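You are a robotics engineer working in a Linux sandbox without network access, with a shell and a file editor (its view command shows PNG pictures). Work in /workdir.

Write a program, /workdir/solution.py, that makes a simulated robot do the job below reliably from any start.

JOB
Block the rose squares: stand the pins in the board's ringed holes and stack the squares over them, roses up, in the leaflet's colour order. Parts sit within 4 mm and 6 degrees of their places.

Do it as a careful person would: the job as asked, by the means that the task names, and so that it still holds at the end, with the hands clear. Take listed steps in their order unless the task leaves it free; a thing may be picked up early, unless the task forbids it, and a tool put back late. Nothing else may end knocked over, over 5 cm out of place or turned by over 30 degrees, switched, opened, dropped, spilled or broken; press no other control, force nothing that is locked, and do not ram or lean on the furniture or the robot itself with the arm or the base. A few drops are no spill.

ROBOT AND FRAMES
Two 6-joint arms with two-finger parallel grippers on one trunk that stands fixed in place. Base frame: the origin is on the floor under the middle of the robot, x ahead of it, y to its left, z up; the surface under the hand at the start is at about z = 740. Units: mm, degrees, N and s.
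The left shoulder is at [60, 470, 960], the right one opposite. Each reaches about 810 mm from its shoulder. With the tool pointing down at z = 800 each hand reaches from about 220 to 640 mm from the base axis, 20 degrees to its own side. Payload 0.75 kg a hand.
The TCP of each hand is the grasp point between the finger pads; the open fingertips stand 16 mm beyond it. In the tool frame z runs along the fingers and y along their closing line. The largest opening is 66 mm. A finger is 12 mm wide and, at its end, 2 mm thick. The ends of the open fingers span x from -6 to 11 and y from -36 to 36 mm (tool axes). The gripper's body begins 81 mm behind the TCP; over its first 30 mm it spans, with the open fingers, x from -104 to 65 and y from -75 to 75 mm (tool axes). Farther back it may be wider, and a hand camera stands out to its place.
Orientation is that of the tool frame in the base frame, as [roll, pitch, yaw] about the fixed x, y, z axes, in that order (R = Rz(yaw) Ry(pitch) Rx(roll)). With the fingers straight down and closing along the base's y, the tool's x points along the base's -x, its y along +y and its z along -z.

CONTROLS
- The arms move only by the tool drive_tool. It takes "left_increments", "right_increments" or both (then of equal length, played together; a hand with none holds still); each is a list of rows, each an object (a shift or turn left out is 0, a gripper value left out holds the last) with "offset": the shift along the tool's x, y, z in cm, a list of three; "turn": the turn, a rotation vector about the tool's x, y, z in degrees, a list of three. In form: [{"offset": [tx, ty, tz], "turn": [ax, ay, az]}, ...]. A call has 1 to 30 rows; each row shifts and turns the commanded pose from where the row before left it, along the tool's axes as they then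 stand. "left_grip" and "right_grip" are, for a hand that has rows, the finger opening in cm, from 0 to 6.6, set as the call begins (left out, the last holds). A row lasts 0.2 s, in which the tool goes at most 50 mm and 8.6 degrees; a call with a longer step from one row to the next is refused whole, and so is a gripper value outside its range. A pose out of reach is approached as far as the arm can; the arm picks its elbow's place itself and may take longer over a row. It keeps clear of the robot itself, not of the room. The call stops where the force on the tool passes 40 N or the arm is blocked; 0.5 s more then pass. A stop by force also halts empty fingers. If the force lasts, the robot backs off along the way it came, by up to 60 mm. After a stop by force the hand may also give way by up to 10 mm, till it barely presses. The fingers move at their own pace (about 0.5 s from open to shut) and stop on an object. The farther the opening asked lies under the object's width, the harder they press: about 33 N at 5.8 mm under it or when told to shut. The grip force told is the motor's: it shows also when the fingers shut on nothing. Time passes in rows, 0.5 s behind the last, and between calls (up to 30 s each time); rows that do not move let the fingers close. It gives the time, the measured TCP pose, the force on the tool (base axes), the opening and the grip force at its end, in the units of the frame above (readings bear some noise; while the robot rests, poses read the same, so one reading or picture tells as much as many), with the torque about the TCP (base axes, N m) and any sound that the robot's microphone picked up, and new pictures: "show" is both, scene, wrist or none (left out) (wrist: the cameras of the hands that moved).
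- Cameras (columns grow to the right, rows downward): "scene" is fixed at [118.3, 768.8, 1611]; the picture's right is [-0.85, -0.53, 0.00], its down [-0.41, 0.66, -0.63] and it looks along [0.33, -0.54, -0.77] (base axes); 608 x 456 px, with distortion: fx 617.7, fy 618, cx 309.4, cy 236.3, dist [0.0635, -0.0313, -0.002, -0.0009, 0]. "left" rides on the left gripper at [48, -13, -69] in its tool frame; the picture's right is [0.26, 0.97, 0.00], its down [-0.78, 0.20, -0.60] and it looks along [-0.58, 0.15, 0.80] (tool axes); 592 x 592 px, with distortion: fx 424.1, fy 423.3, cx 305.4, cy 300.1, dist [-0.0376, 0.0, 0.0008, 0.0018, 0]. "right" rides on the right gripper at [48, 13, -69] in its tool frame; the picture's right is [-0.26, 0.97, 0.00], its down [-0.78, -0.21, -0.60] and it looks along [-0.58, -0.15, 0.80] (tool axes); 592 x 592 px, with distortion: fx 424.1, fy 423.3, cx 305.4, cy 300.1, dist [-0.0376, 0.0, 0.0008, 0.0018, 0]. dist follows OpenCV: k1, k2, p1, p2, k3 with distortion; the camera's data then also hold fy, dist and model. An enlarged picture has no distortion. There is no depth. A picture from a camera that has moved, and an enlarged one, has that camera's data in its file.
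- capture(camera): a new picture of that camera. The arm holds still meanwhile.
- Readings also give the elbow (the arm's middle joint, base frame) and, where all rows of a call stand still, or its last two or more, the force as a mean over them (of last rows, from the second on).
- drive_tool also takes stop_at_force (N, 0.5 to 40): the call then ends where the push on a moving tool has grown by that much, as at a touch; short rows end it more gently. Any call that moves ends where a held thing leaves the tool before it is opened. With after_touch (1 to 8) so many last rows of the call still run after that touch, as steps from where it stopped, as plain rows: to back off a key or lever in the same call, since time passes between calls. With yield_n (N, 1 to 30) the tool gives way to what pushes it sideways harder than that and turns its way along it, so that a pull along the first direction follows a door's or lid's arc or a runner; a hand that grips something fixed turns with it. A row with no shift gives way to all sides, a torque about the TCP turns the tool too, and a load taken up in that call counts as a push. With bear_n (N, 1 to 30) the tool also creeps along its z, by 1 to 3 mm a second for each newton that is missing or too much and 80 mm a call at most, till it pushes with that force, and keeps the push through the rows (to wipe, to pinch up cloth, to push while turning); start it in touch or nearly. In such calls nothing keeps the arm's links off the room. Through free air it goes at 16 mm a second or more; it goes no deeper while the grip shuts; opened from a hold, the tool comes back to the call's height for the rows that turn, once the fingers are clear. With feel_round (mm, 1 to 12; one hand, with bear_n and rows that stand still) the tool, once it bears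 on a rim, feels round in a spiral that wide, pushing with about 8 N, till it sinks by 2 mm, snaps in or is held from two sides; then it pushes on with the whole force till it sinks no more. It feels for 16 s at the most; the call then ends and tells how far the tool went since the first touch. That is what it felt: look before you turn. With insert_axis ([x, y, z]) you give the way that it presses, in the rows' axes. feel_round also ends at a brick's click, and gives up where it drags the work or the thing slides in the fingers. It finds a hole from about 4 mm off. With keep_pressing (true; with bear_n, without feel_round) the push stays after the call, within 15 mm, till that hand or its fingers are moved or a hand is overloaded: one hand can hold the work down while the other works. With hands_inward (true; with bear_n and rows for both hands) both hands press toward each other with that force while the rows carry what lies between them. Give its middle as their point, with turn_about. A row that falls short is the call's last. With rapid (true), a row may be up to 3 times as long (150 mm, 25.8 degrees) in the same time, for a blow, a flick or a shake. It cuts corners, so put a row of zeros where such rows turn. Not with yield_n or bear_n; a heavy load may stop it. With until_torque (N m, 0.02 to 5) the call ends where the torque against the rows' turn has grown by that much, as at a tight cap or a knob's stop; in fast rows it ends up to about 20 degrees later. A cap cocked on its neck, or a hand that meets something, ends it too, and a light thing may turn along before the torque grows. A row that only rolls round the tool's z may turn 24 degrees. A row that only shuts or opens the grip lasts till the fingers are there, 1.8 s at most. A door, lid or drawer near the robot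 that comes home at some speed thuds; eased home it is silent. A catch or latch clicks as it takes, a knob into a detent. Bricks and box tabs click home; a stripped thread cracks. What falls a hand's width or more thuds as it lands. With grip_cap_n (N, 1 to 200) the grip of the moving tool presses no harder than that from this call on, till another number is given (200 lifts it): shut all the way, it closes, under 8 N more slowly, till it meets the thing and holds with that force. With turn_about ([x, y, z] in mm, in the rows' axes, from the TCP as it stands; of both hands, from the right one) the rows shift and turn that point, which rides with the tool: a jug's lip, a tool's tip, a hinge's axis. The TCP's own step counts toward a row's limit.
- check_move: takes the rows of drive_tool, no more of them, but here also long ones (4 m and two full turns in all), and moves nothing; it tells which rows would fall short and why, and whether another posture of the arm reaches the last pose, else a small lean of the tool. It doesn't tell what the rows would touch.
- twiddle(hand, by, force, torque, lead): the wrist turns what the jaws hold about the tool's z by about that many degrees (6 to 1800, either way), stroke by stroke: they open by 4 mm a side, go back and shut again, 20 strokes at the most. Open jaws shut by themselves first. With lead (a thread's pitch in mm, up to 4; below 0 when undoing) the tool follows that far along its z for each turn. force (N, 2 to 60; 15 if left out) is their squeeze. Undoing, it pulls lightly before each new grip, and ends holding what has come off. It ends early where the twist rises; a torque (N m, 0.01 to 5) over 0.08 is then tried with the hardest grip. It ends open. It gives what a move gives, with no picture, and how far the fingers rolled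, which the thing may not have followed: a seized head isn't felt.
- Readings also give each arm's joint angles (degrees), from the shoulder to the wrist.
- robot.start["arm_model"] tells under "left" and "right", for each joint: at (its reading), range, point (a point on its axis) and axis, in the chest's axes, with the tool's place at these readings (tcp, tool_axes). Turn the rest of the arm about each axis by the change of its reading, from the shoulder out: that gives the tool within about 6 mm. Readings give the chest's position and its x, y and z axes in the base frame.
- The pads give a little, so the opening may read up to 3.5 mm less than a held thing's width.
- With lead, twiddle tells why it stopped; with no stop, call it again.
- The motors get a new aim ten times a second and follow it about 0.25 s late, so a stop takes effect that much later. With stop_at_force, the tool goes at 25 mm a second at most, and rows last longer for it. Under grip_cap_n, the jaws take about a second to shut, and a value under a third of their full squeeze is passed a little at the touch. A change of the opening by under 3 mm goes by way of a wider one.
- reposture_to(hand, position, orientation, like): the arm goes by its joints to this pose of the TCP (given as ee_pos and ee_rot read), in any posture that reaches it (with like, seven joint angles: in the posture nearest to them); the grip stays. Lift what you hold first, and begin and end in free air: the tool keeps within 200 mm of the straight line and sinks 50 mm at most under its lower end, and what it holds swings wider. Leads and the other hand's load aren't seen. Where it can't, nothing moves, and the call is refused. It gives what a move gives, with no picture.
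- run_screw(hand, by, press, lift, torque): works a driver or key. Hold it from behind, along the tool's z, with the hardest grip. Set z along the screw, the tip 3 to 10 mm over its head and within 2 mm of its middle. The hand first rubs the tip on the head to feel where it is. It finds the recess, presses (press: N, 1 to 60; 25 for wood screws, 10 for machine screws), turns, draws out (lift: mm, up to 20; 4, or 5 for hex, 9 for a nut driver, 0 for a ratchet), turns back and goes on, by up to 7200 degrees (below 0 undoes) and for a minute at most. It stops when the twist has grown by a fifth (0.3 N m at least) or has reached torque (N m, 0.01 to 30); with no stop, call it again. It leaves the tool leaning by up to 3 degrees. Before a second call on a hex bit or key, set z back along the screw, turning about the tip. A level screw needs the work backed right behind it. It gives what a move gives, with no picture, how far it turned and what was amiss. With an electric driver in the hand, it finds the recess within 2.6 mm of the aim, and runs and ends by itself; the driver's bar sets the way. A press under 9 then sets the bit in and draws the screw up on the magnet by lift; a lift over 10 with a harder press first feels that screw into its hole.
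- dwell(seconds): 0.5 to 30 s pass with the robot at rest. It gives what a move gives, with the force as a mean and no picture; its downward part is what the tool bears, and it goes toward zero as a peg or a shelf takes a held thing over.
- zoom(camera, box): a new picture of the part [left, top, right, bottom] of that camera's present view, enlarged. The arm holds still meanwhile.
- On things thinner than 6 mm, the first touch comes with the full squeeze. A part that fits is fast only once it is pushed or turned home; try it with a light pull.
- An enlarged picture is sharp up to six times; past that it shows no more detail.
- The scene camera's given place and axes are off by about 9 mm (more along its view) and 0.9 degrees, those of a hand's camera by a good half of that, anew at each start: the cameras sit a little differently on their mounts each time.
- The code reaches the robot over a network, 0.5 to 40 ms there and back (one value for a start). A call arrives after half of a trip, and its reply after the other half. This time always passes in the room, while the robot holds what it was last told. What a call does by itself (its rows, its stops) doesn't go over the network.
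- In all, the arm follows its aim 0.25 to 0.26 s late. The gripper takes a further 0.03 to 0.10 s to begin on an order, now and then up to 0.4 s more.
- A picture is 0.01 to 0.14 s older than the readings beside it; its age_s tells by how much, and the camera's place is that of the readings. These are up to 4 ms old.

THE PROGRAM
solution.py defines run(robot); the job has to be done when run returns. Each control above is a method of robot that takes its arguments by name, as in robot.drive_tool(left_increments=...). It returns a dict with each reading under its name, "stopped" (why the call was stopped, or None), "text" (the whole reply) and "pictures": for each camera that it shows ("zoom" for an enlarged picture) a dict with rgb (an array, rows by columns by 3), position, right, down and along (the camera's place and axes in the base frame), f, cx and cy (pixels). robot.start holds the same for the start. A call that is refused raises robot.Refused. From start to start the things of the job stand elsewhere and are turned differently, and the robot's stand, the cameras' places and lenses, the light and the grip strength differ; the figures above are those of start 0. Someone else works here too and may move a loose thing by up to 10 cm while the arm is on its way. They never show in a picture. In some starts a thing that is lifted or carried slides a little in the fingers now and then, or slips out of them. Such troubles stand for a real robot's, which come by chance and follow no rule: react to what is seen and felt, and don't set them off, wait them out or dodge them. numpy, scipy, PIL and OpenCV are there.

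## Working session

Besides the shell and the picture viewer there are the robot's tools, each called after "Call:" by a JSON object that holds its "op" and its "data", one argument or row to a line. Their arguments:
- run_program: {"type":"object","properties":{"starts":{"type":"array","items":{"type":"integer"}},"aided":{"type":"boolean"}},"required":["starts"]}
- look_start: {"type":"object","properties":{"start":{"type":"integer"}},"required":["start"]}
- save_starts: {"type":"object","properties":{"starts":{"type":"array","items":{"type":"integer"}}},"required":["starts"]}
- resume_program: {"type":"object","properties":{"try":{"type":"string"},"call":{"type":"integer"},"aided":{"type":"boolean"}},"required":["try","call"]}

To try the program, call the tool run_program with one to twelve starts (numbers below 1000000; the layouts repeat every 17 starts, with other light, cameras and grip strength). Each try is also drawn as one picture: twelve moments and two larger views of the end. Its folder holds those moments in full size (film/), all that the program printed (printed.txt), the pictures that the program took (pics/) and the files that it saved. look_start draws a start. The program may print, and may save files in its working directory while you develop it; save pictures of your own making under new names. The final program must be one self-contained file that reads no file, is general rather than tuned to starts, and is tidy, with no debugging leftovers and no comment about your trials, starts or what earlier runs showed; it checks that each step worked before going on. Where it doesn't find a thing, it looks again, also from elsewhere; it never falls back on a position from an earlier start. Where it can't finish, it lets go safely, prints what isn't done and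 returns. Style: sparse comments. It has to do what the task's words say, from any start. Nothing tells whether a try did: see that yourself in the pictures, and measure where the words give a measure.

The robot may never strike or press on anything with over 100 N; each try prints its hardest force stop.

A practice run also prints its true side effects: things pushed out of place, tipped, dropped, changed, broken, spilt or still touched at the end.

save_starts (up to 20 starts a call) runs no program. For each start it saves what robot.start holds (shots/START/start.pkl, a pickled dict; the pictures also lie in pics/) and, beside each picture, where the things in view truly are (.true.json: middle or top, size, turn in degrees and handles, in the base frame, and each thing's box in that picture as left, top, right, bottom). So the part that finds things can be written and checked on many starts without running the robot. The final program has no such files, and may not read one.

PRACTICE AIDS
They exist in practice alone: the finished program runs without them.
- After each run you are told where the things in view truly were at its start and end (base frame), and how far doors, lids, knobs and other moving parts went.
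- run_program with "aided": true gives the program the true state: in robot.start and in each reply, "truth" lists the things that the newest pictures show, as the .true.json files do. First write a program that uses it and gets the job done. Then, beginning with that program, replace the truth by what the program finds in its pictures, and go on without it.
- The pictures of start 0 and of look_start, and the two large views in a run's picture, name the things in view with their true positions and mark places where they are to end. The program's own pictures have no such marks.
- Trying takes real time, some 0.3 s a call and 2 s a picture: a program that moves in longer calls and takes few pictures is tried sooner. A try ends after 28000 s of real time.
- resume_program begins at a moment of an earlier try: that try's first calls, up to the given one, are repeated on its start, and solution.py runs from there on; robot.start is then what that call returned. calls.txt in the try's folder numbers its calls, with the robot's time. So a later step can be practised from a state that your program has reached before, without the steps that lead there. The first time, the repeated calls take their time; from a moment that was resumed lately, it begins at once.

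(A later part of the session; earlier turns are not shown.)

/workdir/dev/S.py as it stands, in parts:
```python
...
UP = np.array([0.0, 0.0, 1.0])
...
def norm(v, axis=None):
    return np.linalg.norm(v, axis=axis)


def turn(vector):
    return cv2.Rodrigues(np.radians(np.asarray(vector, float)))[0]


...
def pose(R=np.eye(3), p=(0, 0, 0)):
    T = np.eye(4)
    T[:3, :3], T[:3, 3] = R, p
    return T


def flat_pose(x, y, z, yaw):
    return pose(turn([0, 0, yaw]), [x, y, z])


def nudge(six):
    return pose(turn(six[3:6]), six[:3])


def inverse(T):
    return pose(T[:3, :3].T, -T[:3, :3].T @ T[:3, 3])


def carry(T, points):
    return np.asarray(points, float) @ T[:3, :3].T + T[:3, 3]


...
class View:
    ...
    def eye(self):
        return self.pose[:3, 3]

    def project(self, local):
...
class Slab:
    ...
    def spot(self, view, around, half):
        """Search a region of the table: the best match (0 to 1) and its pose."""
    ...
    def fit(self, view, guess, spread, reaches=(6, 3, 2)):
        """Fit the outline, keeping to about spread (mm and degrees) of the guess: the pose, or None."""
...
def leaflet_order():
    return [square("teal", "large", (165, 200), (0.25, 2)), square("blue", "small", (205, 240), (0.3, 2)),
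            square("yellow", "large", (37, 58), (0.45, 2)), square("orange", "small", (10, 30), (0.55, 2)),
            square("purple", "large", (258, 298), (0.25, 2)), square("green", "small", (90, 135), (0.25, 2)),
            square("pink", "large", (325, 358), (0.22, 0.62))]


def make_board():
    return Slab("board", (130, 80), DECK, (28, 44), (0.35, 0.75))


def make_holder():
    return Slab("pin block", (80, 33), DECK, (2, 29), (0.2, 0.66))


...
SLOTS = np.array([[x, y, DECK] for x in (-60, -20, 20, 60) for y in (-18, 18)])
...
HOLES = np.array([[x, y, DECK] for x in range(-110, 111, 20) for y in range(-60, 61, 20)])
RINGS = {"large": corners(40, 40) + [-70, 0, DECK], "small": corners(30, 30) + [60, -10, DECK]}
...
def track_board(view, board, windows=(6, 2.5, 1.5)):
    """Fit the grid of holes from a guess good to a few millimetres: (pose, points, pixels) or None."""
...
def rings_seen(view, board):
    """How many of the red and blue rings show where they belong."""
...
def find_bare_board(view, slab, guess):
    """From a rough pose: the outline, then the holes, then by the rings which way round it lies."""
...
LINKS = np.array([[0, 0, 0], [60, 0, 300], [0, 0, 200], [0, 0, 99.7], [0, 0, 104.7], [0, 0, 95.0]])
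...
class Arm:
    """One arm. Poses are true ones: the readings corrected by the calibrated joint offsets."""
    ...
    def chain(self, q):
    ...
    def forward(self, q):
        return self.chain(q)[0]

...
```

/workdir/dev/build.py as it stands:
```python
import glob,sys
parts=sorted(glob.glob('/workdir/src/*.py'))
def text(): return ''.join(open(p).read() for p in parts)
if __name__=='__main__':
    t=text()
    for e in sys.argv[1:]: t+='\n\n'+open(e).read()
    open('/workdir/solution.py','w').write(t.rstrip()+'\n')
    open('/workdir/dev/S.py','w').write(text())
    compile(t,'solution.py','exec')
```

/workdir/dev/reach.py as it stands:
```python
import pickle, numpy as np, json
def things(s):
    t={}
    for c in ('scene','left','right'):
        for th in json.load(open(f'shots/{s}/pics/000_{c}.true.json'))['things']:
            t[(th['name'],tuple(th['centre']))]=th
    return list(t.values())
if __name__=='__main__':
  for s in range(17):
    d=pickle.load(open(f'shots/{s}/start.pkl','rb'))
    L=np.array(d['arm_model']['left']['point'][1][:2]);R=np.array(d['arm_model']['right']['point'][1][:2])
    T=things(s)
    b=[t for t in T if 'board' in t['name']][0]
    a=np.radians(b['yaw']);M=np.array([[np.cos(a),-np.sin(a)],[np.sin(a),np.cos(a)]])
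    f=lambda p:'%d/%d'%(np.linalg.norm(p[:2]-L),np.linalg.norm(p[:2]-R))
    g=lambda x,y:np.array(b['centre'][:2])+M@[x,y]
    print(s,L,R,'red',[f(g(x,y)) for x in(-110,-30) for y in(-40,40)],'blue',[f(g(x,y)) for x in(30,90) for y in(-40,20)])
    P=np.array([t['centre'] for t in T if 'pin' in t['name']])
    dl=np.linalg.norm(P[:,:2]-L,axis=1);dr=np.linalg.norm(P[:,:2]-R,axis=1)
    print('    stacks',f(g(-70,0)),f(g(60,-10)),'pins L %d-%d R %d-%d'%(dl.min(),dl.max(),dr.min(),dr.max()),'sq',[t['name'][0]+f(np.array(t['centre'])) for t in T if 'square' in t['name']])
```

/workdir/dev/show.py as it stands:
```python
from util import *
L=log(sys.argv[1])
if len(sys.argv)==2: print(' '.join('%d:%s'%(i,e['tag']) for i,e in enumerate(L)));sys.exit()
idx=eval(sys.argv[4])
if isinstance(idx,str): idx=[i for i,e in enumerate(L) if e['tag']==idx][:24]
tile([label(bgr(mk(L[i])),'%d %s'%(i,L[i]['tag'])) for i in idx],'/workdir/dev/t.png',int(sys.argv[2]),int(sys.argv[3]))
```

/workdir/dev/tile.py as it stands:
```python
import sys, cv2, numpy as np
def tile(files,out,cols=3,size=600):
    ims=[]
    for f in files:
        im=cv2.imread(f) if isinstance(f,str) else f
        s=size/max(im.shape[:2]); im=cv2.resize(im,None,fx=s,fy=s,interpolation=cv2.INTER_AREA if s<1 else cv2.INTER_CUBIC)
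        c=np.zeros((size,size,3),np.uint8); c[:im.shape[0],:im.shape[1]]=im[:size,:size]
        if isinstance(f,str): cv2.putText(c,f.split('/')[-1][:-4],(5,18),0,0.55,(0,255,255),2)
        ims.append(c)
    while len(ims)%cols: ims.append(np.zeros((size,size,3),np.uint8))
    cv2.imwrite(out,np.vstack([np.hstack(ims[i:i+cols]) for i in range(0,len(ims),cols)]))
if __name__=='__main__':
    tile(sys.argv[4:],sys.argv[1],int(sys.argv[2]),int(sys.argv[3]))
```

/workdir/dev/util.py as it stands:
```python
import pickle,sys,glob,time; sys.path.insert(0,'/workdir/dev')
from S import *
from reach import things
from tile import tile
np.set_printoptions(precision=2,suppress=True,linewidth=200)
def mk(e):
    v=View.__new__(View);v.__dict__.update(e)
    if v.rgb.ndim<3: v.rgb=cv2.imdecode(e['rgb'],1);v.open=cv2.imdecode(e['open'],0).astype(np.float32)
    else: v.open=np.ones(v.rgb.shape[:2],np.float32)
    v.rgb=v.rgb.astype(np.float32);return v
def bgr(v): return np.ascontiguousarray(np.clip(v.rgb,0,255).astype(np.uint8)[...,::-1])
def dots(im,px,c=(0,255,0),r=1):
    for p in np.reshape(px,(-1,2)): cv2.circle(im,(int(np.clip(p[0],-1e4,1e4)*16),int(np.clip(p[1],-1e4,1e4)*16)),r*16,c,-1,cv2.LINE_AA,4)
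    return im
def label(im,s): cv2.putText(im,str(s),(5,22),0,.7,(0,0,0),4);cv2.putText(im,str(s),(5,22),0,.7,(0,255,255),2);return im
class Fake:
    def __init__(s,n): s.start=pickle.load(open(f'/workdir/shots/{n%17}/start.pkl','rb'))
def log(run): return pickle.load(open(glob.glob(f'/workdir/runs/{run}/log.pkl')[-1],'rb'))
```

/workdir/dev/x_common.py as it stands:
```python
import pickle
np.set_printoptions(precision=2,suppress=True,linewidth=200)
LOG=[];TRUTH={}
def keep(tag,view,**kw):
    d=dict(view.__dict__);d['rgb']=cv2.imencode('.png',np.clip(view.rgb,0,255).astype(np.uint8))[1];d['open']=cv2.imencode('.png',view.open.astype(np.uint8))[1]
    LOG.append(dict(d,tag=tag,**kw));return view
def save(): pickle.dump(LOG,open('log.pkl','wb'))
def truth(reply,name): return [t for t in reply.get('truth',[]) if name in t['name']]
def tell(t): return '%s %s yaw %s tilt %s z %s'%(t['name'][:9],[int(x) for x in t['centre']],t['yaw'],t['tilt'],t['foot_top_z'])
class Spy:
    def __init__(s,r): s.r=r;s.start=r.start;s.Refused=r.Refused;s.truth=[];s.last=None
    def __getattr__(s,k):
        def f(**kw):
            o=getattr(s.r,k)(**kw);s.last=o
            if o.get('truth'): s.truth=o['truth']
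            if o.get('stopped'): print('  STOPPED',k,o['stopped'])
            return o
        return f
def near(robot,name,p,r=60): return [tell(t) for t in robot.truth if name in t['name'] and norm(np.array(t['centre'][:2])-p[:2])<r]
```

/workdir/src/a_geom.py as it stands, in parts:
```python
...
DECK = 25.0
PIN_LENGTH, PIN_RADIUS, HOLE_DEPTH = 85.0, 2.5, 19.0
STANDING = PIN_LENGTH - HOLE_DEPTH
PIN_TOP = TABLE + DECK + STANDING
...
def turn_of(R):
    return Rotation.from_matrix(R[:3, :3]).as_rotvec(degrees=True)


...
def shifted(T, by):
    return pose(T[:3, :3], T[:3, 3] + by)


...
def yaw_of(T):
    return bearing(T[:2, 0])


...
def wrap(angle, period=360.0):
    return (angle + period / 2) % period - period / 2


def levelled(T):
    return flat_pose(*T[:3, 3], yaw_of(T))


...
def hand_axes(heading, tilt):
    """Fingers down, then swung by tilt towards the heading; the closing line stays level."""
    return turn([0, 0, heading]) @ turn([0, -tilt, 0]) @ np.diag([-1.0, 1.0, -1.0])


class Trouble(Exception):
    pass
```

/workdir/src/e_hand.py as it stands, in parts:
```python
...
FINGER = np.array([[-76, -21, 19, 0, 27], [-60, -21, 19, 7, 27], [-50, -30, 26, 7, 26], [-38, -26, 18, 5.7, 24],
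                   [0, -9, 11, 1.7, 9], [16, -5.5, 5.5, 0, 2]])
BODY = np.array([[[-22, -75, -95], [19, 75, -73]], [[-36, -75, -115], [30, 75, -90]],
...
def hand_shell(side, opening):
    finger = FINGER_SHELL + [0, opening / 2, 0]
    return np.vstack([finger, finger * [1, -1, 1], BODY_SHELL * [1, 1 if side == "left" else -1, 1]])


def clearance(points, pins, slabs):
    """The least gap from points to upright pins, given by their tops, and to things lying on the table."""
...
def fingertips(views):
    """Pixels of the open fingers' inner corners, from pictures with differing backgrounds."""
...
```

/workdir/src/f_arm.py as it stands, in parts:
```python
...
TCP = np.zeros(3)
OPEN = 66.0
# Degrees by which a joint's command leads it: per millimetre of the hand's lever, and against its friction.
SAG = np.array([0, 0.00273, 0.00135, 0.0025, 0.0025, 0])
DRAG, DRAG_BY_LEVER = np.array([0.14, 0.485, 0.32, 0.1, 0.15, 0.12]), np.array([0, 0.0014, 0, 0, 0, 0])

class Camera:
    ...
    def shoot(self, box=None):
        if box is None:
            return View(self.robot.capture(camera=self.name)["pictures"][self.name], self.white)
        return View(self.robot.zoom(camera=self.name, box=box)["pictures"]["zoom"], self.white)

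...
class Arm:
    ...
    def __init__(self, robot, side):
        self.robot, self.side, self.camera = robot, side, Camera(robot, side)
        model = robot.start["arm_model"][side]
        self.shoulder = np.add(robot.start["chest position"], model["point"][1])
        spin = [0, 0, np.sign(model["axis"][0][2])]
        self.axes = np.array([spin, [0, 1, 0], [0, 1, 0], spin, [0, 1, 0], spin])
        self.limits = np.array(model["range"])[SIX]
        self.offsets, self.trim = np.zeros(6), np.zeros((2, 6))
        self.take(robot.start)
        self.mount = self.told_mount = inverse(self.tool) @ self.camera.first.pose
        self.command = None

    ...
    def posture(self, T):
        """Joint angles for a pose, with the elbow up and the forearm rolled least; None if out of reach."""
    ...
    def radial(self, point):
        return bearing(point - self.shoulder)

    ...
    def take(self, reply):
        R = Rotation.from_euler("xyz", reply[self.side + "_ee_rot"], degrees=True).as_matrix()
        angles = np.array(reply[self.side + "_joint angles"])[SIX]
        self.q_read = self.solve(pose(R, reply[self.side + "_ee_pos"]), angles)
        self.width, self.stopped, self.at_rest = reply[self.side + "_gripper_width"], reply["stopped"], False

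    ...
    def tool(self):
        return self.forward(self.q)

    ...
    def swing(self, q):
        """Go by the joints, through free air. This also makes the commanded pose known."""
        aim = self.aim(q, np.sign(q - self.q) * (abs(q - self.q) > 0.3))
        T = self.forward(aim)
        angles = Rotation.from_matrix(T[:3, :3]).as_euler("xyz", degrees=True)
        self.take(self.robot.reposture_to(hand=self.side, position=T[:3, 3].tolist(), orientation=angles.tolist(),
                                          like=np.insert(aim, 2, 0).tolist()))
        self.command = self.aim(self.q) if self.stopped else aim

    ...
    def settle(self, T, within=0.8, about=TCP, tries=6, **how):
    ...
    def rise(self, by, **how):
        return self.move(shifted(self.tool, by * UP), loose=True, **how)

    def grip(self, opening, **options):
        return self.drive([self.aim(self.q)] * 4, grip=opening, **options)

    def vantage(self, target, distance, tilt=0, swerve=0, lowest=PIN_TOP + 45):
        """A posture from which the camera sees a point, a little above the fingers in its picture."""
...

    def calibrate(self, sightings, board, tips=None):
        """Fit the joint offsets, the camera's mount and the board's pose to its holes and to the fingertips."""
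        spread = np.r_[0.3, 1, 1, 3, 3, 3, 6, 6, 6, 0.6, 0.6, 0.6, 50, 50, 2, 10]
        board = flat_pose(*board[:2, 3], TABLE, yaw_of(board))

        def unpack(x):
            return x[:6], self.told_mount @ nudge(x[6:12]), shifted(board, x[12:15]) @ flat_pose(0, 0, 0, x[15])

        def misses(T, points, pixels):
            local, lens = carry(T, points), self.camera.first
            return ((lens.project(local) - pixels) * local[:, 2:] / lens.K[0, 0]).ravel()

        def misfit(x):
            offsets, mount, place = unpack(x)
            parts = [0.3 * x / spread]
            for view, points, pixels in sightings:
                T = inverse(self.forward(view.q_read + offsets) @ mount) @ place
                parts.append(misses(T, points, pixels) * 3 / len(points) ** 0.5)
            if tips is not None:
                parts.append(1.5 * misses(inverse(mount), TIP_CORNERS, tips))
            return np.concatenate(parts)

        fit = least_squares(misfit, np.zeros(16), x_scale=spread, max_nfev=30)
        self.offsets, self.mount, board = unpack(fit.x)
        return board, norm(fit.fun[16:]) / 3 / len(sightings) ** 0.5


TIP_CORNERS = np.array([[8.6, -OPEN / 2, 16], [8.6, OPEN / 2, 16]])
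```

```bash
cd /workdir && cat dev/x3.py dev/p3.py; for r in 010_start26 010_start43 010_start9; do python3 dev/show.py $r; cat runs/$r/printed.txt | cut -c1-250; done
```

```text
def run(robot):
    rng=np.random.default_rng(0)
    L,R=Arm(robot,'left'),Arm(robot,'right')
    b=truth(robot.start,'board')[0];c=np.array(b['centre'])
    R.swing(R.posture(hover(R,[330,-330,1000],0)))
    u=(c-L.shoulder)*[1,1,0];u/=norm(u);w=np.cross(UP,u);S=[];B=None;out=[]
    def shot(tag,last):
        nonlocal B
        v=L.look();r=(len(S)>1 and track_board(v,B)) or find_board(v,c)
        if r and ring_votes(v,r[0],r[1])[1]==0:
            out.append(dict(tag=tag,K=v.K,dist=v.dist,told=v.told,pose=v.pose,q_read=v.q_read,found=r,last=last,rep=np.array(L.reply['left_joint angles'])[SIX]))
            if len(S)<5: S.append((v,r[1],r[2]));B,e=L.calibrate(S,r[0] if B is None else B)
    for a,bb,z,dt,dh in[(-90,0,960,0,0),(-70,40,890,5,-35),(-70,-30,890,5,35),(-50,30,880,28,0),(-20,-30,880,12,0)]+[(rng.uniform(-120,0),rng.uniform(-50,50),rng.uniform(880,960),rng.uniform(0,25),rng.uniform(-50,50)) for i in range(14)]:
        p=np.array([*c[:2],z])+a*u+bb*w;q=L.posture(hover(L,p,need_tilt(L,p)+dt,dh))
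        if q is None: continue
        last=L.q_read;L.swing(q);shot('cal',last)
    p=np.array([*c[:2],900])-70*u;q0=L.posture(hover(L,p,need_tilt(L,p)+8));L.swing(q0)
    for j in range(6):
        for s in(-1,1):
            q=q0.copy();q[j]+=s*5;L.follow([q,q]);last=L.q_read;L.follow([(q+q0)/2,q0]);shot('j%d%+d'%(j,s),last)
    shot('again',L.q_read)
    pickle.dump(dict(out=out,tm=L.told_mount),open('log.pkl','wb'))
    print(len(out))
from p1 import *
PAD=np.array([1,0,11.5])
def at(p,h,t):
    R=hand_axes(h,t);return pose(R,p-R@PAD)
for s in range(17):
    arm=Arm(Fake(s),'left');B,H,SQ=world(s);blocks=[(B,BOARD_HALF),(H,HH)]
    stand=list(carry(B,np.vstack(list(RINGS.values()))+[0,0,66]));sh=hand_shell('left',46);o='%2d'%s
    for k in RINGS:
        c=carry(B,RINGS[k].mean(0));res=[]
        for t in(15,20,25,30,35,40,45):
            for dh in range(-60,61,10):
                h=bearing(c-arm.shoulder)+dh
                if ok(arm,at(c+[0,0,11+75],h,t)) is None: continue
                low=None
                for z in range(60,-1,-5):
                    T=at(c+[0,0,11+z],h,t)
                    if ok(arm,T) is None or clearance(carry(T,sh),stand,blocks)<4: break
                    low=z
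                if low is not None: res.append((low+t/5+abs(dh)/10,low,t,dh,wrap(h-yaw_of(B),90)))
        res.sort();o+=' || '+k+''.join(' | z%d t%d dh%d rel%d'%r[1:] for r in res[:2]);o+='  radial:'+str([r[1:3] for r in res if r[3]==0][:1])
    print(o)
32
32
32Traceback (most recent call last):
  File "/workdir/dev/show.py", line 3, in <module>
    if len(sys.argv)==2: print(' '.join('%d:%s'%(i,e['tag']) for i,e in enumerate(L)));sys.exit()
                               ~~~~~~~~^^^^^^^^^^^^^^^^^^^^^^^^^^^^^^^^^^^^^^^^^^^^^^
  File "/workdir/dev/show.py", line 3, in <genexpr>
    if len(sys.argv)==2: print(' '.join('%d:%s'%(i,e['tag']) for i,e in enumerate(L)));sys.exit()
                                                   ~^^^^^^^
TypeError: string indices must be integers, not 'str'
Traceback (most recent call last):
  File "/workdir/dev/show.py", line 3, in <module>
    if len(sys.argv)==2: print(' '.join('%d:%s'%(i,e['tag']) for i,e in enumerate(L)));sys.exit()
                               ~~~~~~~~^^^^^^^^^^^^^^^^^^^^^^^^^^^^^^^^^^^^^^^^^^^^^^
  File "/workdir/dev/show.py", line 3, in <genexpr>
    if len(sys.argv)==2: print(' '.join('%d:%s'%(i,e['tag']) for i,e in enumerate(L)));sys.exit()
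                                                   ~^^^^^^^
TypeError: string indices must be integers, not 'str'
Traceback (most recent call last):
  File "/workdir/dev/show.py", line 3, in <module>
    if len(sys.argv)==2: print(' '.join('%d:%s'%(i,e['tag']) for i,e in enumerate(L)));sys.exit()
                               ~~~~~~~~^^^^^^^^^^^^^^^^^^^^^^^^^^^^^^^^^^^^^^^^^^^^^^
  File "/workdir/dev/show.py", line 3, in <genexpr>
    if len(sys.argv)==2: print(' '.join('%d:%s'%(i,e['tag']) for i,e in enumerate(L)));sys.exit()
                                                   ~^^^^^^^
TypeError: string indices must be integers, not 'str'
```

```bash
cd /workdir && cat > dev/a15.py <<'E'
from util import *
import S as SS
L0=SS.LINKS.copy()
def levers(arm,q):
    T,axes,points=arm.chain(q);return -np.einsum("ij,ij->i",np.cross(carry(T,[0,0,-110])-points,UP),axes)
for run in('010_start26','010_start43','010_start9'):
    d=log(run);s=9;tb=[t for t in things(s) if 'board' in t['name']][0];B=flat_pose(*tb['centre'][:2],765,tb['yaw'])
    arm=Arm(Fake(s),'left');lens=arm.camera.first;lens.K,lens.dist=d['out'][0]['K'],d['out'][0]['dist'];sh=arm.shoulder.copy();print(run)
    S=[(e['q_read'],e['found'][1],e['found'][2]) for e in d['out'][:19]]
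    def model(x,kind):
        r=[];off=x[:6];M=d['tm']@nudge(x[6:12]);e=x[12:];SS.LINKS[:]=L0;arm.shoulder=sh.copy();b=B@nudge(np.r_[x[-4:-1],0,0,x[-1]])
        if 'base' in kind: arm.shoulder=sh+e[:3]*3
        if 'link' in kind: SS.LINKS[1,2]+=e[3]*3;SS.LINKS[2,2]+=e[4]*3;SS.LINKS[4,2]+=e[5]*3
        for q,p,px in S:
            qq=q+off
            if 'flex' in kind: qq=qq+levers(arm,q)*np.r_[0,e[6]/300,e[7]/300,e[8]/100,e[8]/100,0]
            if 'gain' in kind: qq=qq+q*e[9:15]/60
            T=arm.forward(qq)
            if 'tilt' in kind: T=pose(p=sh)@pose(turn([e[17],e[18],0]))@pose(p=-sh)@T
            l=carry(inverse(T@M)@b,p);r.append(((lens.project(l)-px)*l[:,2:]/lens.K[0,0]).ravel()*3/len(p)**.5)
        return np.concatenate(r)
    for kind in('none','base','link','flex','gain','base gain','link gain'):
        o=least_squares(lambda x:np.r_[model(x,kind),x[:6]*.03,x[6:9]*.05,x[9:12]*.5,x[12:-4]*.05,x[-4:]*1.],np.zeros(35),max_nfev=25)
        e=o.x[12:-4];print('  %5s %.2f'%(kind,norm(model(o.x,kind))/3/len(S)**.5),o.x[:6].round(1),o.x[6:12].round(1),e[abs(e)>1e-4].round(1),o.x[-4:].round(1))
E
python3 dev/a15.py
```

```text
010_start26
   none 0.29 [-1.6  0.1 -0.1  4.4  0.5  2.5] [ -0.3   3.3 -14.2   0.6   0.1   0. ] [] [ 0.1 -0.  -0.3  0.6]
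   base 0.29 [-1.   0.2 -0.1  4.4  0.4  2.5] [ -0.3   3.  -14.    0.6   0.1   0. ] [1.3 1.5 0.6] [ 0. -0. -0.  0.]
   link 0.27 [-1.6 -0.  -0.   4.4  0.4  2.5] [-0.6 -3.6 -4.4  0.7  0.1  0.1] [-0.3 -0.3 -4.1] [-0.3 -0.5 -0.   0.7]
   flex 0.27 [-1.6 -0.1 -0.2  4.5  0.4  2.5] [ -0.3   3.9 -14.9   0.6   0.1   0. ] [ 0.1  0.2 -0.3] [-0.2 -0.4  0.   0.6]
   gain 0.25 [-1.5  0.1  0.1  4.5  0.3  2.5] [ -0.4   3.2 -14.5   0.6   0.1   0. ] [-0.2 -0.1 -0.1 -0.1  0.  -0. ] [ 0.1 -0.  -0.   0.7]
  base gain 0.25 [-0.8  0.3 -0.1  4.5  0.3  2.5] [ -0.5   3.3 -14.5   0.6   0.1   0.1] [ 1.   1.8  0.2 -0.3 -0.2 -0.1 -0.1  0.1 -0.1] [ 0. -0. -0.  0.]
  link gain 0.25 [-1.5 -0.2  0.5  4.5  0.3  2.5] [-0.5 -4.  -4.6  0.6  0.1  0.1] [ 0.   0.3 -4.  -0.2 -0.1 -0.2 -0.1  0.  -0. ] [ 0.1 -0.   0.   0.7]
010_start43
   none 0.42 [-1.6 -0.1  0.   4.3  0.4  2.4] [ 2.9 -1.5  8.2 -0.2 -0.  -0.1] [] [-0.2 -0.4 -0.4  0.6]
   base 0.41 [-1.   0.1  0.1  4.3  0.3  2.4] [ 3.1 -2.3  8.5 -0.3 -0.  -0.1] [1.6 1.2 1.1] [ 0. -0. -0.  0.]
   link 0.38 [-1.6  0.1 -0.   4.3  0.3  2.4] [ 2.8  2.5  2.8 -0.3 -0.  -0.1] [ 0.2 -0.5  2.2] [-0.7 -1.  -0.   0.6]
   flex 0.37 [-1.6 -1.1  0.7  4.3  0.2  2.4] [ 2.6 -1.1  8.9 -0.1  0.  -0. ] [ 0.4 -0.2  0.1] [-0.8 -1.1  0.2  0.6]
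   gain 0.34 [-1.3 -0.3  0.1  4.3  0.5  2.4] [ 2.5 -1.8  8.9 -0.2  0.  -0. ] [-0.4  0.1 -0.  -0.5 -0.1 -0.1] [-0.1 -0.2  0.1  0.6]
  base gain 0.32 [-1.2 -1.8  1.5  4.3  0.7  2.4] [ 2.8 -2.2  8.9 -0.3  0.  -0. ] [ 2.9  0.2 -1.2  0.3  0.8 -0.1 -0.6 -0.1 -0.1] [ 0. -0.  0.  0.]
  link gain 0.33 [-1.3 -0.6  1.3  4.3  0.6  2.4] [ 2.7  2.2  2.8 -0.3  0.  -0. ] [ 0.8  0.8  2.9 -0.4  0.  -0.4 -0.7 -0.3 -0.1] [ 0.  -0.1  0.1  0.6]
010_start9
   none 1.87 [-1.8  0.5 -0.1  4.7  0.6  1.4] [ 8.4  3.1  5.6  0.1 -0.2 -0.3] [] [-1.8 -2.5 -1.3  0.4]
   base 1.82 [-1.3  1.1  0.5  4.7  0.3  1.4] [ 9.2 -0.9  7.1 -0.3 -0.3 -0.3] [ 3.3 -0.6  4.7] [-0. -0. -0.  0.]
   link 1.74 [-1.8  0.4  0.3  4.7 -0.2  1.3] [ 7.2  5.6  4.3  0.3 -0.  -0.1] [-0.7 -1.7  0.3] [-3.8 -5.   0.   0.5]
   flex 1.75 [-1.8 -2.2  1.7  4.7 -0.1  1.3] [ 7.2  5.4  5.9  0.5 -0.  -0.1] [ 1.1 -0.4 -0.2] [-3.6 -4.7  0.7  0.4]
   gain 1.41 [-0.5  0.6 -0.6  4.7  0.8  1.2] [ 6.8  0.8  7.2 -0.4 -0.  -0.1] [-2.4 -0.1  0.  -2.7  0.1 -0.6] [-0.  -0.1  0.4  0.6]
  base gain 1.40 [-0.2 -1.   0.3  4.7  1.   1.2] [ 6.9  1.4  6.6 -0.4 -0.  -0.1] [ 2.4  0.5 -2.3 -1.9  0.7  0.  -2.8  0.1 -0.6] [ 0. -0.  0.  0.]
  link gain 1.40 [-0.4 -1.5  4.1  4.7  1.1  1.2] [ 7.1  3.   3.5 -0.5 -0.1 -0.1] [ 1.8  3.3  2.9 -2.4 -0.2 -1.4 -3.1 -0.6 -0.5] [0.2 0.1 0.5 0.6]
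```

```bash
cd /workdir && python3 - <<'E'
import re
def sub(f,a,b):
    t=open(f).read();assert a in t,(f,a);open(f,'w').write(t.replace(a,b))
sub('src/e_hand.py','[16, -5.5, 5.5, 0, 2]','[16, -3.5, 8.6, 0, 2]')
sub('src/f_arm.py','self.offsets, self.trim = np.zeros(6), np.zeros((2, 6))','self.offsets, self.shift, self.trim = np.zeros(6), np.zeros(3), np.zeros((2, 6))')
sub('src/f_arm.py','pose(R, reply[self.side + "_ee_pos"])','pose(R, reply[self.side + "_ee_pos"] + self.shift)')
sub('src/f_arm.py','T = self.forward(aim)\n        angles','T = shifted(self.forward(aim), -self.shift)\n        angles')
sub('src/f_arm.py','''    def calibrate(self, sightings''','''    def align(self, seen, known):
        """Move this arm's frame so that a thing seen at one pose lies at the other."""
        angle = wrap(yaw_of(known) - yaw_of(seen))
        shift = known[:3, 3] - self.shoulder - turn([0, 0, angle]) @ (seen[:3, 3] - self.shoulder)
        self.offsets[0] += angle * self.axes[0, 2]
        self.shoulder, self.shift = self.shoulder + shift, self.shift + shift

    def calibrate(self, sightings''')
sub('src/f_arm.py','''    def grip(self, opening''','''    def travel(self, q):
        """Go to a posture over the tops of the pins."""
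        if self.tool[2, 3] < CRUISE - 25:
            self.rise(CRUISE - self.tool[2, 3], step=40)
        self.swing(q)

    def grip(self, opening''')
sub('src/f_arm.py','OPEN = 66.0\n','OPEN = 66.0\nCRUISE = PIN_TOP + 65\nTIP_CORNERS = np.array([[8.6, -OPEN / 2, 16], [8.6, OPEN / 2, 16]])\n')
sub('src/f_arm.py','\n\nTIP_CORNERS = np.array([[8.6, -OPEN / 2, 16], [8.6, OPEN / 2, 16]])\n\n\n','\n\n')
sub('src/a_geom.py','''class Trouble''','''def hand_at(point, heading, tilt, pad):
    R = hand_axes(heading, tilt)
    return pose(R, point - R @ pad)


class Trouble''')
E
cat > src/g_job.py <<'E'
# ---------------------------------------------------------------- the workplace

ON_TABLE = (10, 10, 2, 0.5, 0.5, 10)
STANDS = {"left": [(330, 0, 0), (260, 0, -40), (260, 0, 40), (220, 30, 0), (200, 5, 0), (220, 20, 35), (220, 20, -35)],
          "right": [(380, 0, 0), (330, 0, -30), (330, 0, 30), (300, 35, 0), (420, 20, 0)]}


class Bench:
    """The arms and what is known of the things on the table, in the left arm's frame."""

    def __init__(self, robot):
        self.left, self.right = Arm(robot, "left"), Arm(robot, "right")
        self.scene, self.scene_fix = Camera(robot, "scene"), np.eye(4)
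        self.board, self.holder, self.squares = make_board(), make_holder(), leaflet_order()
        self.stocked, self.standing = list(SLOTS), []

    def park(self, arm):
        point = arm.shoulder + [110, -300 * np.sign(arm.shoulder[1]), 60]
        q = arm.posture(hand_at(point, arm.radial(point), 0, TCP))
        if abs(q - arm.q).max() > 6:
            arm.travel(q)

    def overview(self, at=None):
        self.park(self.right)
        self.park(self.left)
        place = self.scene_fix @ self.scene.first.pose
        box = None if at is None else self.scene.box(self.scene.first.project(carry(inverse(place), at)), 30)
        view = self.scene.shoot(box)
        view.pose = place
        return view

    def survey(self, things):
        view = self.overview()
        for thing in things:
            score, T = thing.spot(view, (480, 80), (300, 600))
            thing.pose = T if score > 0.2 else None

    def calibrate(self, arm, board):
        sightings, views = [], []
        for distance, tilt, swerve in STANDS[arm.side]:
            q = arm.vantage(carry(board, DECK * UP), distance, tilt, swerve)
            if q is None:
                continue
            arm.swing(q)
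            views.append(arm.look())
            found = self.find_board(views[-1], board)
            if found:
                sightings.append((views[-1], *found[1:]))
                board, _ = arm.calibrate(sightings, found[0])
        if len(sightings) < 3:
            return None
        board, error = arm.calibrate(sightings, board, fingertips(views))
        return board if error < 1.5 else None

    def find_board(self, view, guess):
        found = track_board(view, guess)
        if found and rings_seen(view, found[0]) >= 3:
            return found
        return find_bare_board(view, self.board, guess) or find_bare_board(
            view, self.board, self.board.spot(view, guess[:3, 3], (260, 260))[1])

    def prepare(self):
        self.survey([self.board])
        self.board.pose = self.calibrate(self.left, self.board.pose)
        self.park(self.left)
        self.right.align(self.calibrate(self.right, self.board.pose), self.board.pose)
        found = self.find_board(self.overview(carry(self.board.pose, HOLES)), self.board.pose)
        if found:
            self.scene_fix = self.board.pose @ inverse(found[0])
        self.survey([self.holder] + self.squares)

    def sight(self, arm, thing, distance=210):
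        arm.travel(arm.vantage(carry(thing.pose, thing.thickness * UP), distance))
        view = arm.look()
        score, T = thing.spot(view, thing.pose[:3, 3], thing.half + 130)
        T = thing.fit(view, T, ON_TABLE, (8, 4, 2)) if score > 0.25 else None
        if T is not None:
            thing.pose = levelled(T)
        return T is not None

    def pin_tops(self):
        return list(carry(self.holder.pose, np.reshape(self.stocked, (-1, 3)) + STANDING * UP)) + list(
            carry(self.board.pose, np.reshape(self.standing, (-1, 3)) + STANDING * UP))


E
cat > src/h_pins.py <<'E'
# ---------------------------------------------------------------- the pins

PIN_PAD = np.array([2.5, 0, 8.0])
PIN_OPENING = 18.0
SWERVES = (0, -10, 10, -20, 20, -30, 30, -45, 45)


class PinSetter:
    def __init__(self, bench):
        self.bench, self.arm = bench, bench.left
        self.shell = hand_shell("left", PIN_OPENING)

    def best_hand(self, point, tilt, pins):
        """The easiest pose of the hand at a point among upright pins, with its merit."""
        best = (-np.inf, None)
        for swerve in SWERVES:
            T = hand_at(point, self.arm.radial(point) + swerve, tilt, PIN_PAD)
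            strain = max(self.arm.strain(T), self.arm.strain(shifted(T, 85 * UP)))
            if 9 - strain > best[0]:
                gap = clearance(carry(T, self.shell), pins, [self.bench.board, self.bench.holder])
                best = max(best, (min(gap, 9, 3 * gap - 8) - strain, T), key=lambda option: option[0])
        return best

    def plan(self, hole):
        """Choose a pin, the hand's tilt and how far above the pin's foot to hold it."""
        bench, options = self.bench, []
        tops, mouth = bench.pin_tops(), carry(bench.board.pose, hole)
        nearest = sorted(range(len(bench.stocked)), key=lambda i: norm(tops[i] - self.arm.shoulder))[:3]
        for tilt in range(20, 62, 4):
            length = min(73, 44 / np.sin(np.radians(tilt)))
            merit = self.best_hand(mouth + (length - HOLE_DEPTH) * UP, tilt, tops)[0]
            for rank, i in enumerate(nearest if merit > -20 else []):
                other, T = self.best_hand(tops[i] - (PIN_LENGTH - length) * UP, tilt, tops[:i] + tops[i + 1:])
                options.append((merit + other - tilt / 12 - rank, i, tilt, length, T))
        return max(options, key=lambda option: option[0])[1:]

    def pick(self, hole):
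        arm, bench = self.arm, self.bench
        bench.sight(arm, bench.holder)
        i, tilt, length, T = self.plan(hole)
        above = shifted(T, (PIN_LENGTH - length + 22) * UP)
        arm.move(shifted(above, 25 * UP), step=40, grip=PIN_OPENING)
        arm.settle(above, 1.5)
        arm.look()
        arm.settle(T, 1.3, PIN_PAD, step=15)
        arm.grip(0)
        self.tilt, self.tip = tilt, PIN_PAD - length * UP @ arm.tool[:3, :3]
        arm.look()
        bench.stocked.pop(i)
        arm.rise(100)

    def insert(self, hole):
        arm, bench = self.arm, self.bench
        length = norm(self.tip - PIN_PAD)
        mouth = carry(bench.board.pose, hole)
        R = self.best_hand(mouth + (length - HOLE_DEPTH) * UP, self.tilt, bench.pin_tops())[1][:3, :3]

        def over(height):
            return pose(R, carry(bench.board.pose, hole) + height * UP - R @ self.tip)

        arm.move(over(STANDING + 15), step=35, about=self.tip, loose=True)
        for height in (None, 40, 4):
            if height:
                arm.settle(over(height), 1.5 if height > 10 else 0.7, self.tip, loose=True)
            found = track_board(arm.look(), bench.board.pose)
            if found:
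                bench.board.pose = levelled(found[0])
        arm.settle(over(3), 0.7, self.tip, loose=True)
        arm.move(over(-6), step=3, about=self.tip, loose=True, free=False)
        arm.look()
        if carry(arm.tool, self.tip)[2] < mouth[2] - 3:
            arm.move(over(-16), step=5, about=self.tip, loose=True, free=False)
            arm.look()
            arm.grip(PIN_OPENING)
            bench.standing.append(hole)
            arm.rise(70)
            arm.look()
            return True
        return False


E
cat > dev/x5.py <<'E'
_look=Arm.look
def look(self,*a,**k): return keep(TAG[0],_look(self,*a,**k),tool=self.tool,width=self.width,side=self.side,truth=SPY[0].truth,mount=self.mount,tip=getattr(P[0],'tip',None),board=B[0].board.pose,holder=B[0].holder.pose)
Arm.look=look;TAG=['cal'];SPY=[0];P=[0];B=[0]
_move=Arm.move
MOVES=[]
def move(self,T,step=25.0,about=TCP,**k):
    q0=self.q;r=_move(self,T,step,about,**k);e=carry(self.tool,about)-carry(T,about)
    MOVES.append(dict(q0=q0,q=self.q,T=T,about=about,e=e,cmd=self.command+self.offsets,trim=self.trim.copy(),k=k,F=SPY[0].last['left_ft_force']));return r
Arm.move=move
def run(robot):
    robot=SPY[0]=Spy(robot);b=B[0]=Bench(robot)
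    try:
        b.prepare();print('off',b.left.offsets,b.right.offsets,b.right.shift,'board',b.board.pose[:3,3],yaw_of(b.board.pose),'fix',turn_of(b.scene_fix),[s.name for s in b.squares if s.pose is None])
        keep('scene',b.overview());p=P[0]=PinSetter(b)
        for k in RINGS:
            for hole in sorted(RINGS[k],key=lambda h:-norm(carry(b.board.pose,h)-b.left.shoulder)):
                TAG[0]='pick';n=len(MOVES);p.pick(hole);w=b.left.width;TAG[0]='put';ok=p.insert(hole)
                print(hole[:2],'t',p.tilt,'w',w,ok,len(MOVES)-n,'moves',near(robot,'pin',carry(b.board.pose,hole),16))
                if not ok: return
        TAG[0]='end'
        for k in RINGS:
            for sw in(-40,0,40):
                b.left.travel(b.left.vantage(carry(b.board.pose,RINGS[k].mean(0)+40*UP),170,0,sw));b.left.look()
    finally: save();pickle.dump(MOVES,open('moves.pkl','wb'))
E
python3 dev/build.py dev/x_common.py dev/x5.py
```

```text
(no output)
```

Call:
{"op": "run_program", "data": {
  "starts": [2,0],
  "aided": true
}}

```text
start 2: the program ran to its end; ended at 377 s after 369 calls; force stops 0; side effects: none; picture: runs/012_start2/film.png
truly, at the start (base frame, mm): blocking board middle [528.0, 113.0, 752.0], turned -88.0 degrees; blocking pin middle [362.0, 176.0, 789.0], turned -88.0 degrees; blocking pin middle [398.0, 177.0, 789.0], turned -88.0 degrees; blocking pin middle [364.0, 136.0, 789.0], turned -88.0 degrees; blocking pin middle [400.0, 137.0, 789.0], turned -88.0 degrees; large rose square middle [336.0, 302.0, 747.0], turned -105.0 degrees; large rose square middle [519.0, -113.0, 747.0], turned -70.0 degrees; large rose square middle [504.0, 350.0, 747.0], turned -89.0 degrees; large rose square middle [332.0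, -147.0, 747.0], turned 38.0 degrees; blocking pin middle [365.0, 96.0, 789.0], turned -88.0 degrees; blocking pin middle [401.0, 97.0, 789.0], turned -88.0 degrees; blocking pin middle [367.0, 56.0, 789.0], turned -88.0 degrees; blocking pin middle [403.0, 57.0, 789.0], turned -88.0 degrees; small rose square middle [400.0, -299.0, 747.0], turned -82.0 degrees; small rose square middle [374.0, 440.0, 747.0], turned -137.0 degrees; small rose square middle [526.0, -273.0, 747.0], turned -55.0 degrees
truly, at the end (base frame, mm): blocking board middle [528.0, 113.0, 752.0], turned -88.0 degrees; blocking pin middle [566.0, 144.0, 789.0], turned -77.0 degrees; blocking pin middle [563.0, 225.0, 790.0], turned -73.0 degrees; blocking pin middle [486.0, 141.0, 789.0], turned -78.0 degrees; blocking pin middle [483.0, 221.0, 789.0], turned -73.0 degrees; large rose square middle [336.0, 302.0, 747.0], turned -105.0 degrees; large rose square middle [519.0, -113.0, 747.0], turned -70.0 degrees; large rose square middle [504.0, 350.0, 747.0], turned -89.0 degrees; large rose square middle [332.0, -147.0, 747.0], turned 38.0 degrees; blocking pin middle [551.0, 23.0, 789.0], turned -80.0 degrees; blocking pin middle [549.0, 85.0, 790.0], turned -75.0 degrees; blocking pin middle [491.0, 21.0, 789.0], turned -84.0 degrees; blocking pin middle [489.0, 81.0, 789.0], turned -83.0 degrees; small rose square middle [400.0, -299.0, 747.0], turned -82.0 degrees; small rose square middle [374.0, 440.0, 747.0], turned -137.0 degrees; small rose square middle [526.0, -273.0, 747.0], turned -55.0 degrees
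off [-0.    0.51 -1.27  0.57 -2.78  0.59] [ 0.04 -0.17  0.06 -0.05  0.05 -0.79] [14.41 -1.96  0.95] board [541.97 110.78 740.73] -87.87292352909053 fix [0.14 0.51 0.84] []
[-30.  40.] t 20 w 3.8 True 17 moves ['blocking  [566, 144, 789] yaw -77.0 tilt 0 z [747.0, 832.0]']
[-110.   40.] t 20 w 3.8 True 20 moves ['blocking  [563, 225, 790] yaw -73.0 tilt 2 z [747.0, 832.0]']
[-30. -40.] t 20 w 3.8 True 13 moves ['blocking  [487, 141, 789] yaw -78.0 tilt 0 z [747.0, 832.0]']
[-110.  -40.] t 20 w 3.8 True 21 moves ['blocking  [483, 221, 789] yaw -73.0 tilt 0 z [747.0, 832.0]']
[90. 20.] t 36 w 3.8 True 16 moves ['blocking  [551, 24, 789] yaw -80.0 tilt 0 z [747.0, 832.0]']
[30. 20.] t 24 w 3.8 True 15 moves ['blocking  [549, 85, 790] yaw -75.0 tilt 2 z [747.0, 832.0]']
[ 90. -40.] t 24 w 3.8 True 21 moves ['blocking  [491, 21, 789] yaw -84.0 tilt 0 z [747.0, 832.0]']
[ 30. -40.] t 20 w 3.8 True 16 moves ['blocking  [489, 81, 789] yaw -83.0 tilt 0 z [747.0, 832.0]']

start 0: the program ran to its end; ended at 156 s after 147 calls; force stops 0; side effects: blocking pin2 is still touched; picture: runs/012_start0/film.png
truly, at the start (base frame, mm): blocking board middle [524.0, 151.0, 752.0], turned 179.0 degrees; blocking pin middle [304.0, 206.0, 789.0], turned -97.0 degrees; blocking pin middle [339.0, 201.0, 789.0], turned -97.0 degrees; blocking pin middle [299.0, 166.0, 789.0], turned -97.0 degrees; blocking pin middle [334.0, 161.0, 789.0], turned -97.0 degrees; large rose square middle [357.0, 409.0, 747.0], turned 87.0 degrees; large rose square middle [515.0, -69.0, 747.0], turned 151.0 degrees; large rose square middle [552.0, 332.0, 747.0], turned -145.0 degrees; large rose square middle [333.0, -56.0, 747.0], turned -85.0 degrees; blocking pin middle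 [293.0, 126.0, 789.0], turned -97.0 degrees; blocking pin middle [329.0, 122.0, 789.0], turned -97.0 degrees; blocking pin middle [288.0, 87.0, 789.0], turned -97.0 degrees; blocking pin middle [324.0, 82.0, 789.0], turned -97.0 degrees; small rose square middle [352.0, -235.0, 747.0], turned 138.0 degrees; small rose square middle [638.0, 495.0, 747.0], turned 133.0 degrees; small rose square middle [609.0, -226.0, 747.0], turned 118.0 degrees
truly, at the end (base frame, mm): blocking board middle [524.0, 151.0, 752.0], turned 179.0 degrees; blocking pin middle [633.0, 109.0, 789.0], turned -81.0 degrees; blocking pin middle [553.0, 111.0, 807.0], turned -86.0 degrees; blocking pin middle [635.0, 189.0, 789.0], turned -72.0 degrees; blocking pin middle [330.0, 167.0, 788.0], turned -95.0 degrees; large rose square middle [357.0, 409.0, 747.0], turned 87.0 degrees; large rose square middle [515.0, -69.0, 747.0], turned 151.0 degrees; large rose square middle [552.0, 332.0, 747.0], turned -145.0 degrees; large rose square middle [333.0, -56.0, 747.0], turned -85.0 degrees; blocking pin middle [292.0, 132.0, 788.0], turned -95.0 degrees; blocking pin middle [328.0, 129.0, 788.0], turned -95.0 degrees; blocking pin middle [288.0, 92.0, 788.0], turned -95.0 degrees; blocking pin middle [325.0, 90.0, 789.0], turned -95.0 degrees; small rose square middle [352.0, -235.0, 747.0], turned 138.0 degrees; small rose square middle [638.0, 495.0, 747.0], turned 133.0 degrees; small rose square middle [609.0, -226.0, 747.0], turned 118.0 degrees
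off [ 0.    0.2  -0.45  3.11  0.25  1.36] [-2.7  -0.2   0.14  5.44  0.74  2.45] [-11.69  -5.93   0.2 ] board [519.65 141.99 739.23] 178.06262202753078 fix [-0.28  0.51 -1.1 ] []
[-110.   40.] t 36 w 3.8 True 14 moves ['blocking  [633, 109, 789] yaw -81.0 tilt 0 z [747.0, 832.0]']
[-110.  -40.] t 28 w 3.8 True 17 moves ['blocking  [635, 189, 789] yaw -72.0 tilt 0 z [747.0, 832.0]']
[-30.  40.] t 20 w 3.6 False 14 moves ['blocking  [553, 111, 807] yaw -86.0 tilt 3 z [765.0, 850.0]']
```

```bash
cd /workdir && python3 dev/show.py 012_start0; python3 dev/show.py 012_start0 5 360 "range(22,37)"
```

```text
0:cal 1:cal 2:cal 3:cal 4:cal 5:cal 6:cal 7:cal 8:cal 9:cal 10:cal 11:cal 12:scene 13:pick 14:pick 15:pick 16:put 17:put 18:put 19:put 20:put 21:put 22:pick 23:pick 24:pick 25:put 26:put 27:put 28:put 29:put 30:put 31:pick 32:pick 33:pick 34:put 35:put 36:put 37:put
```

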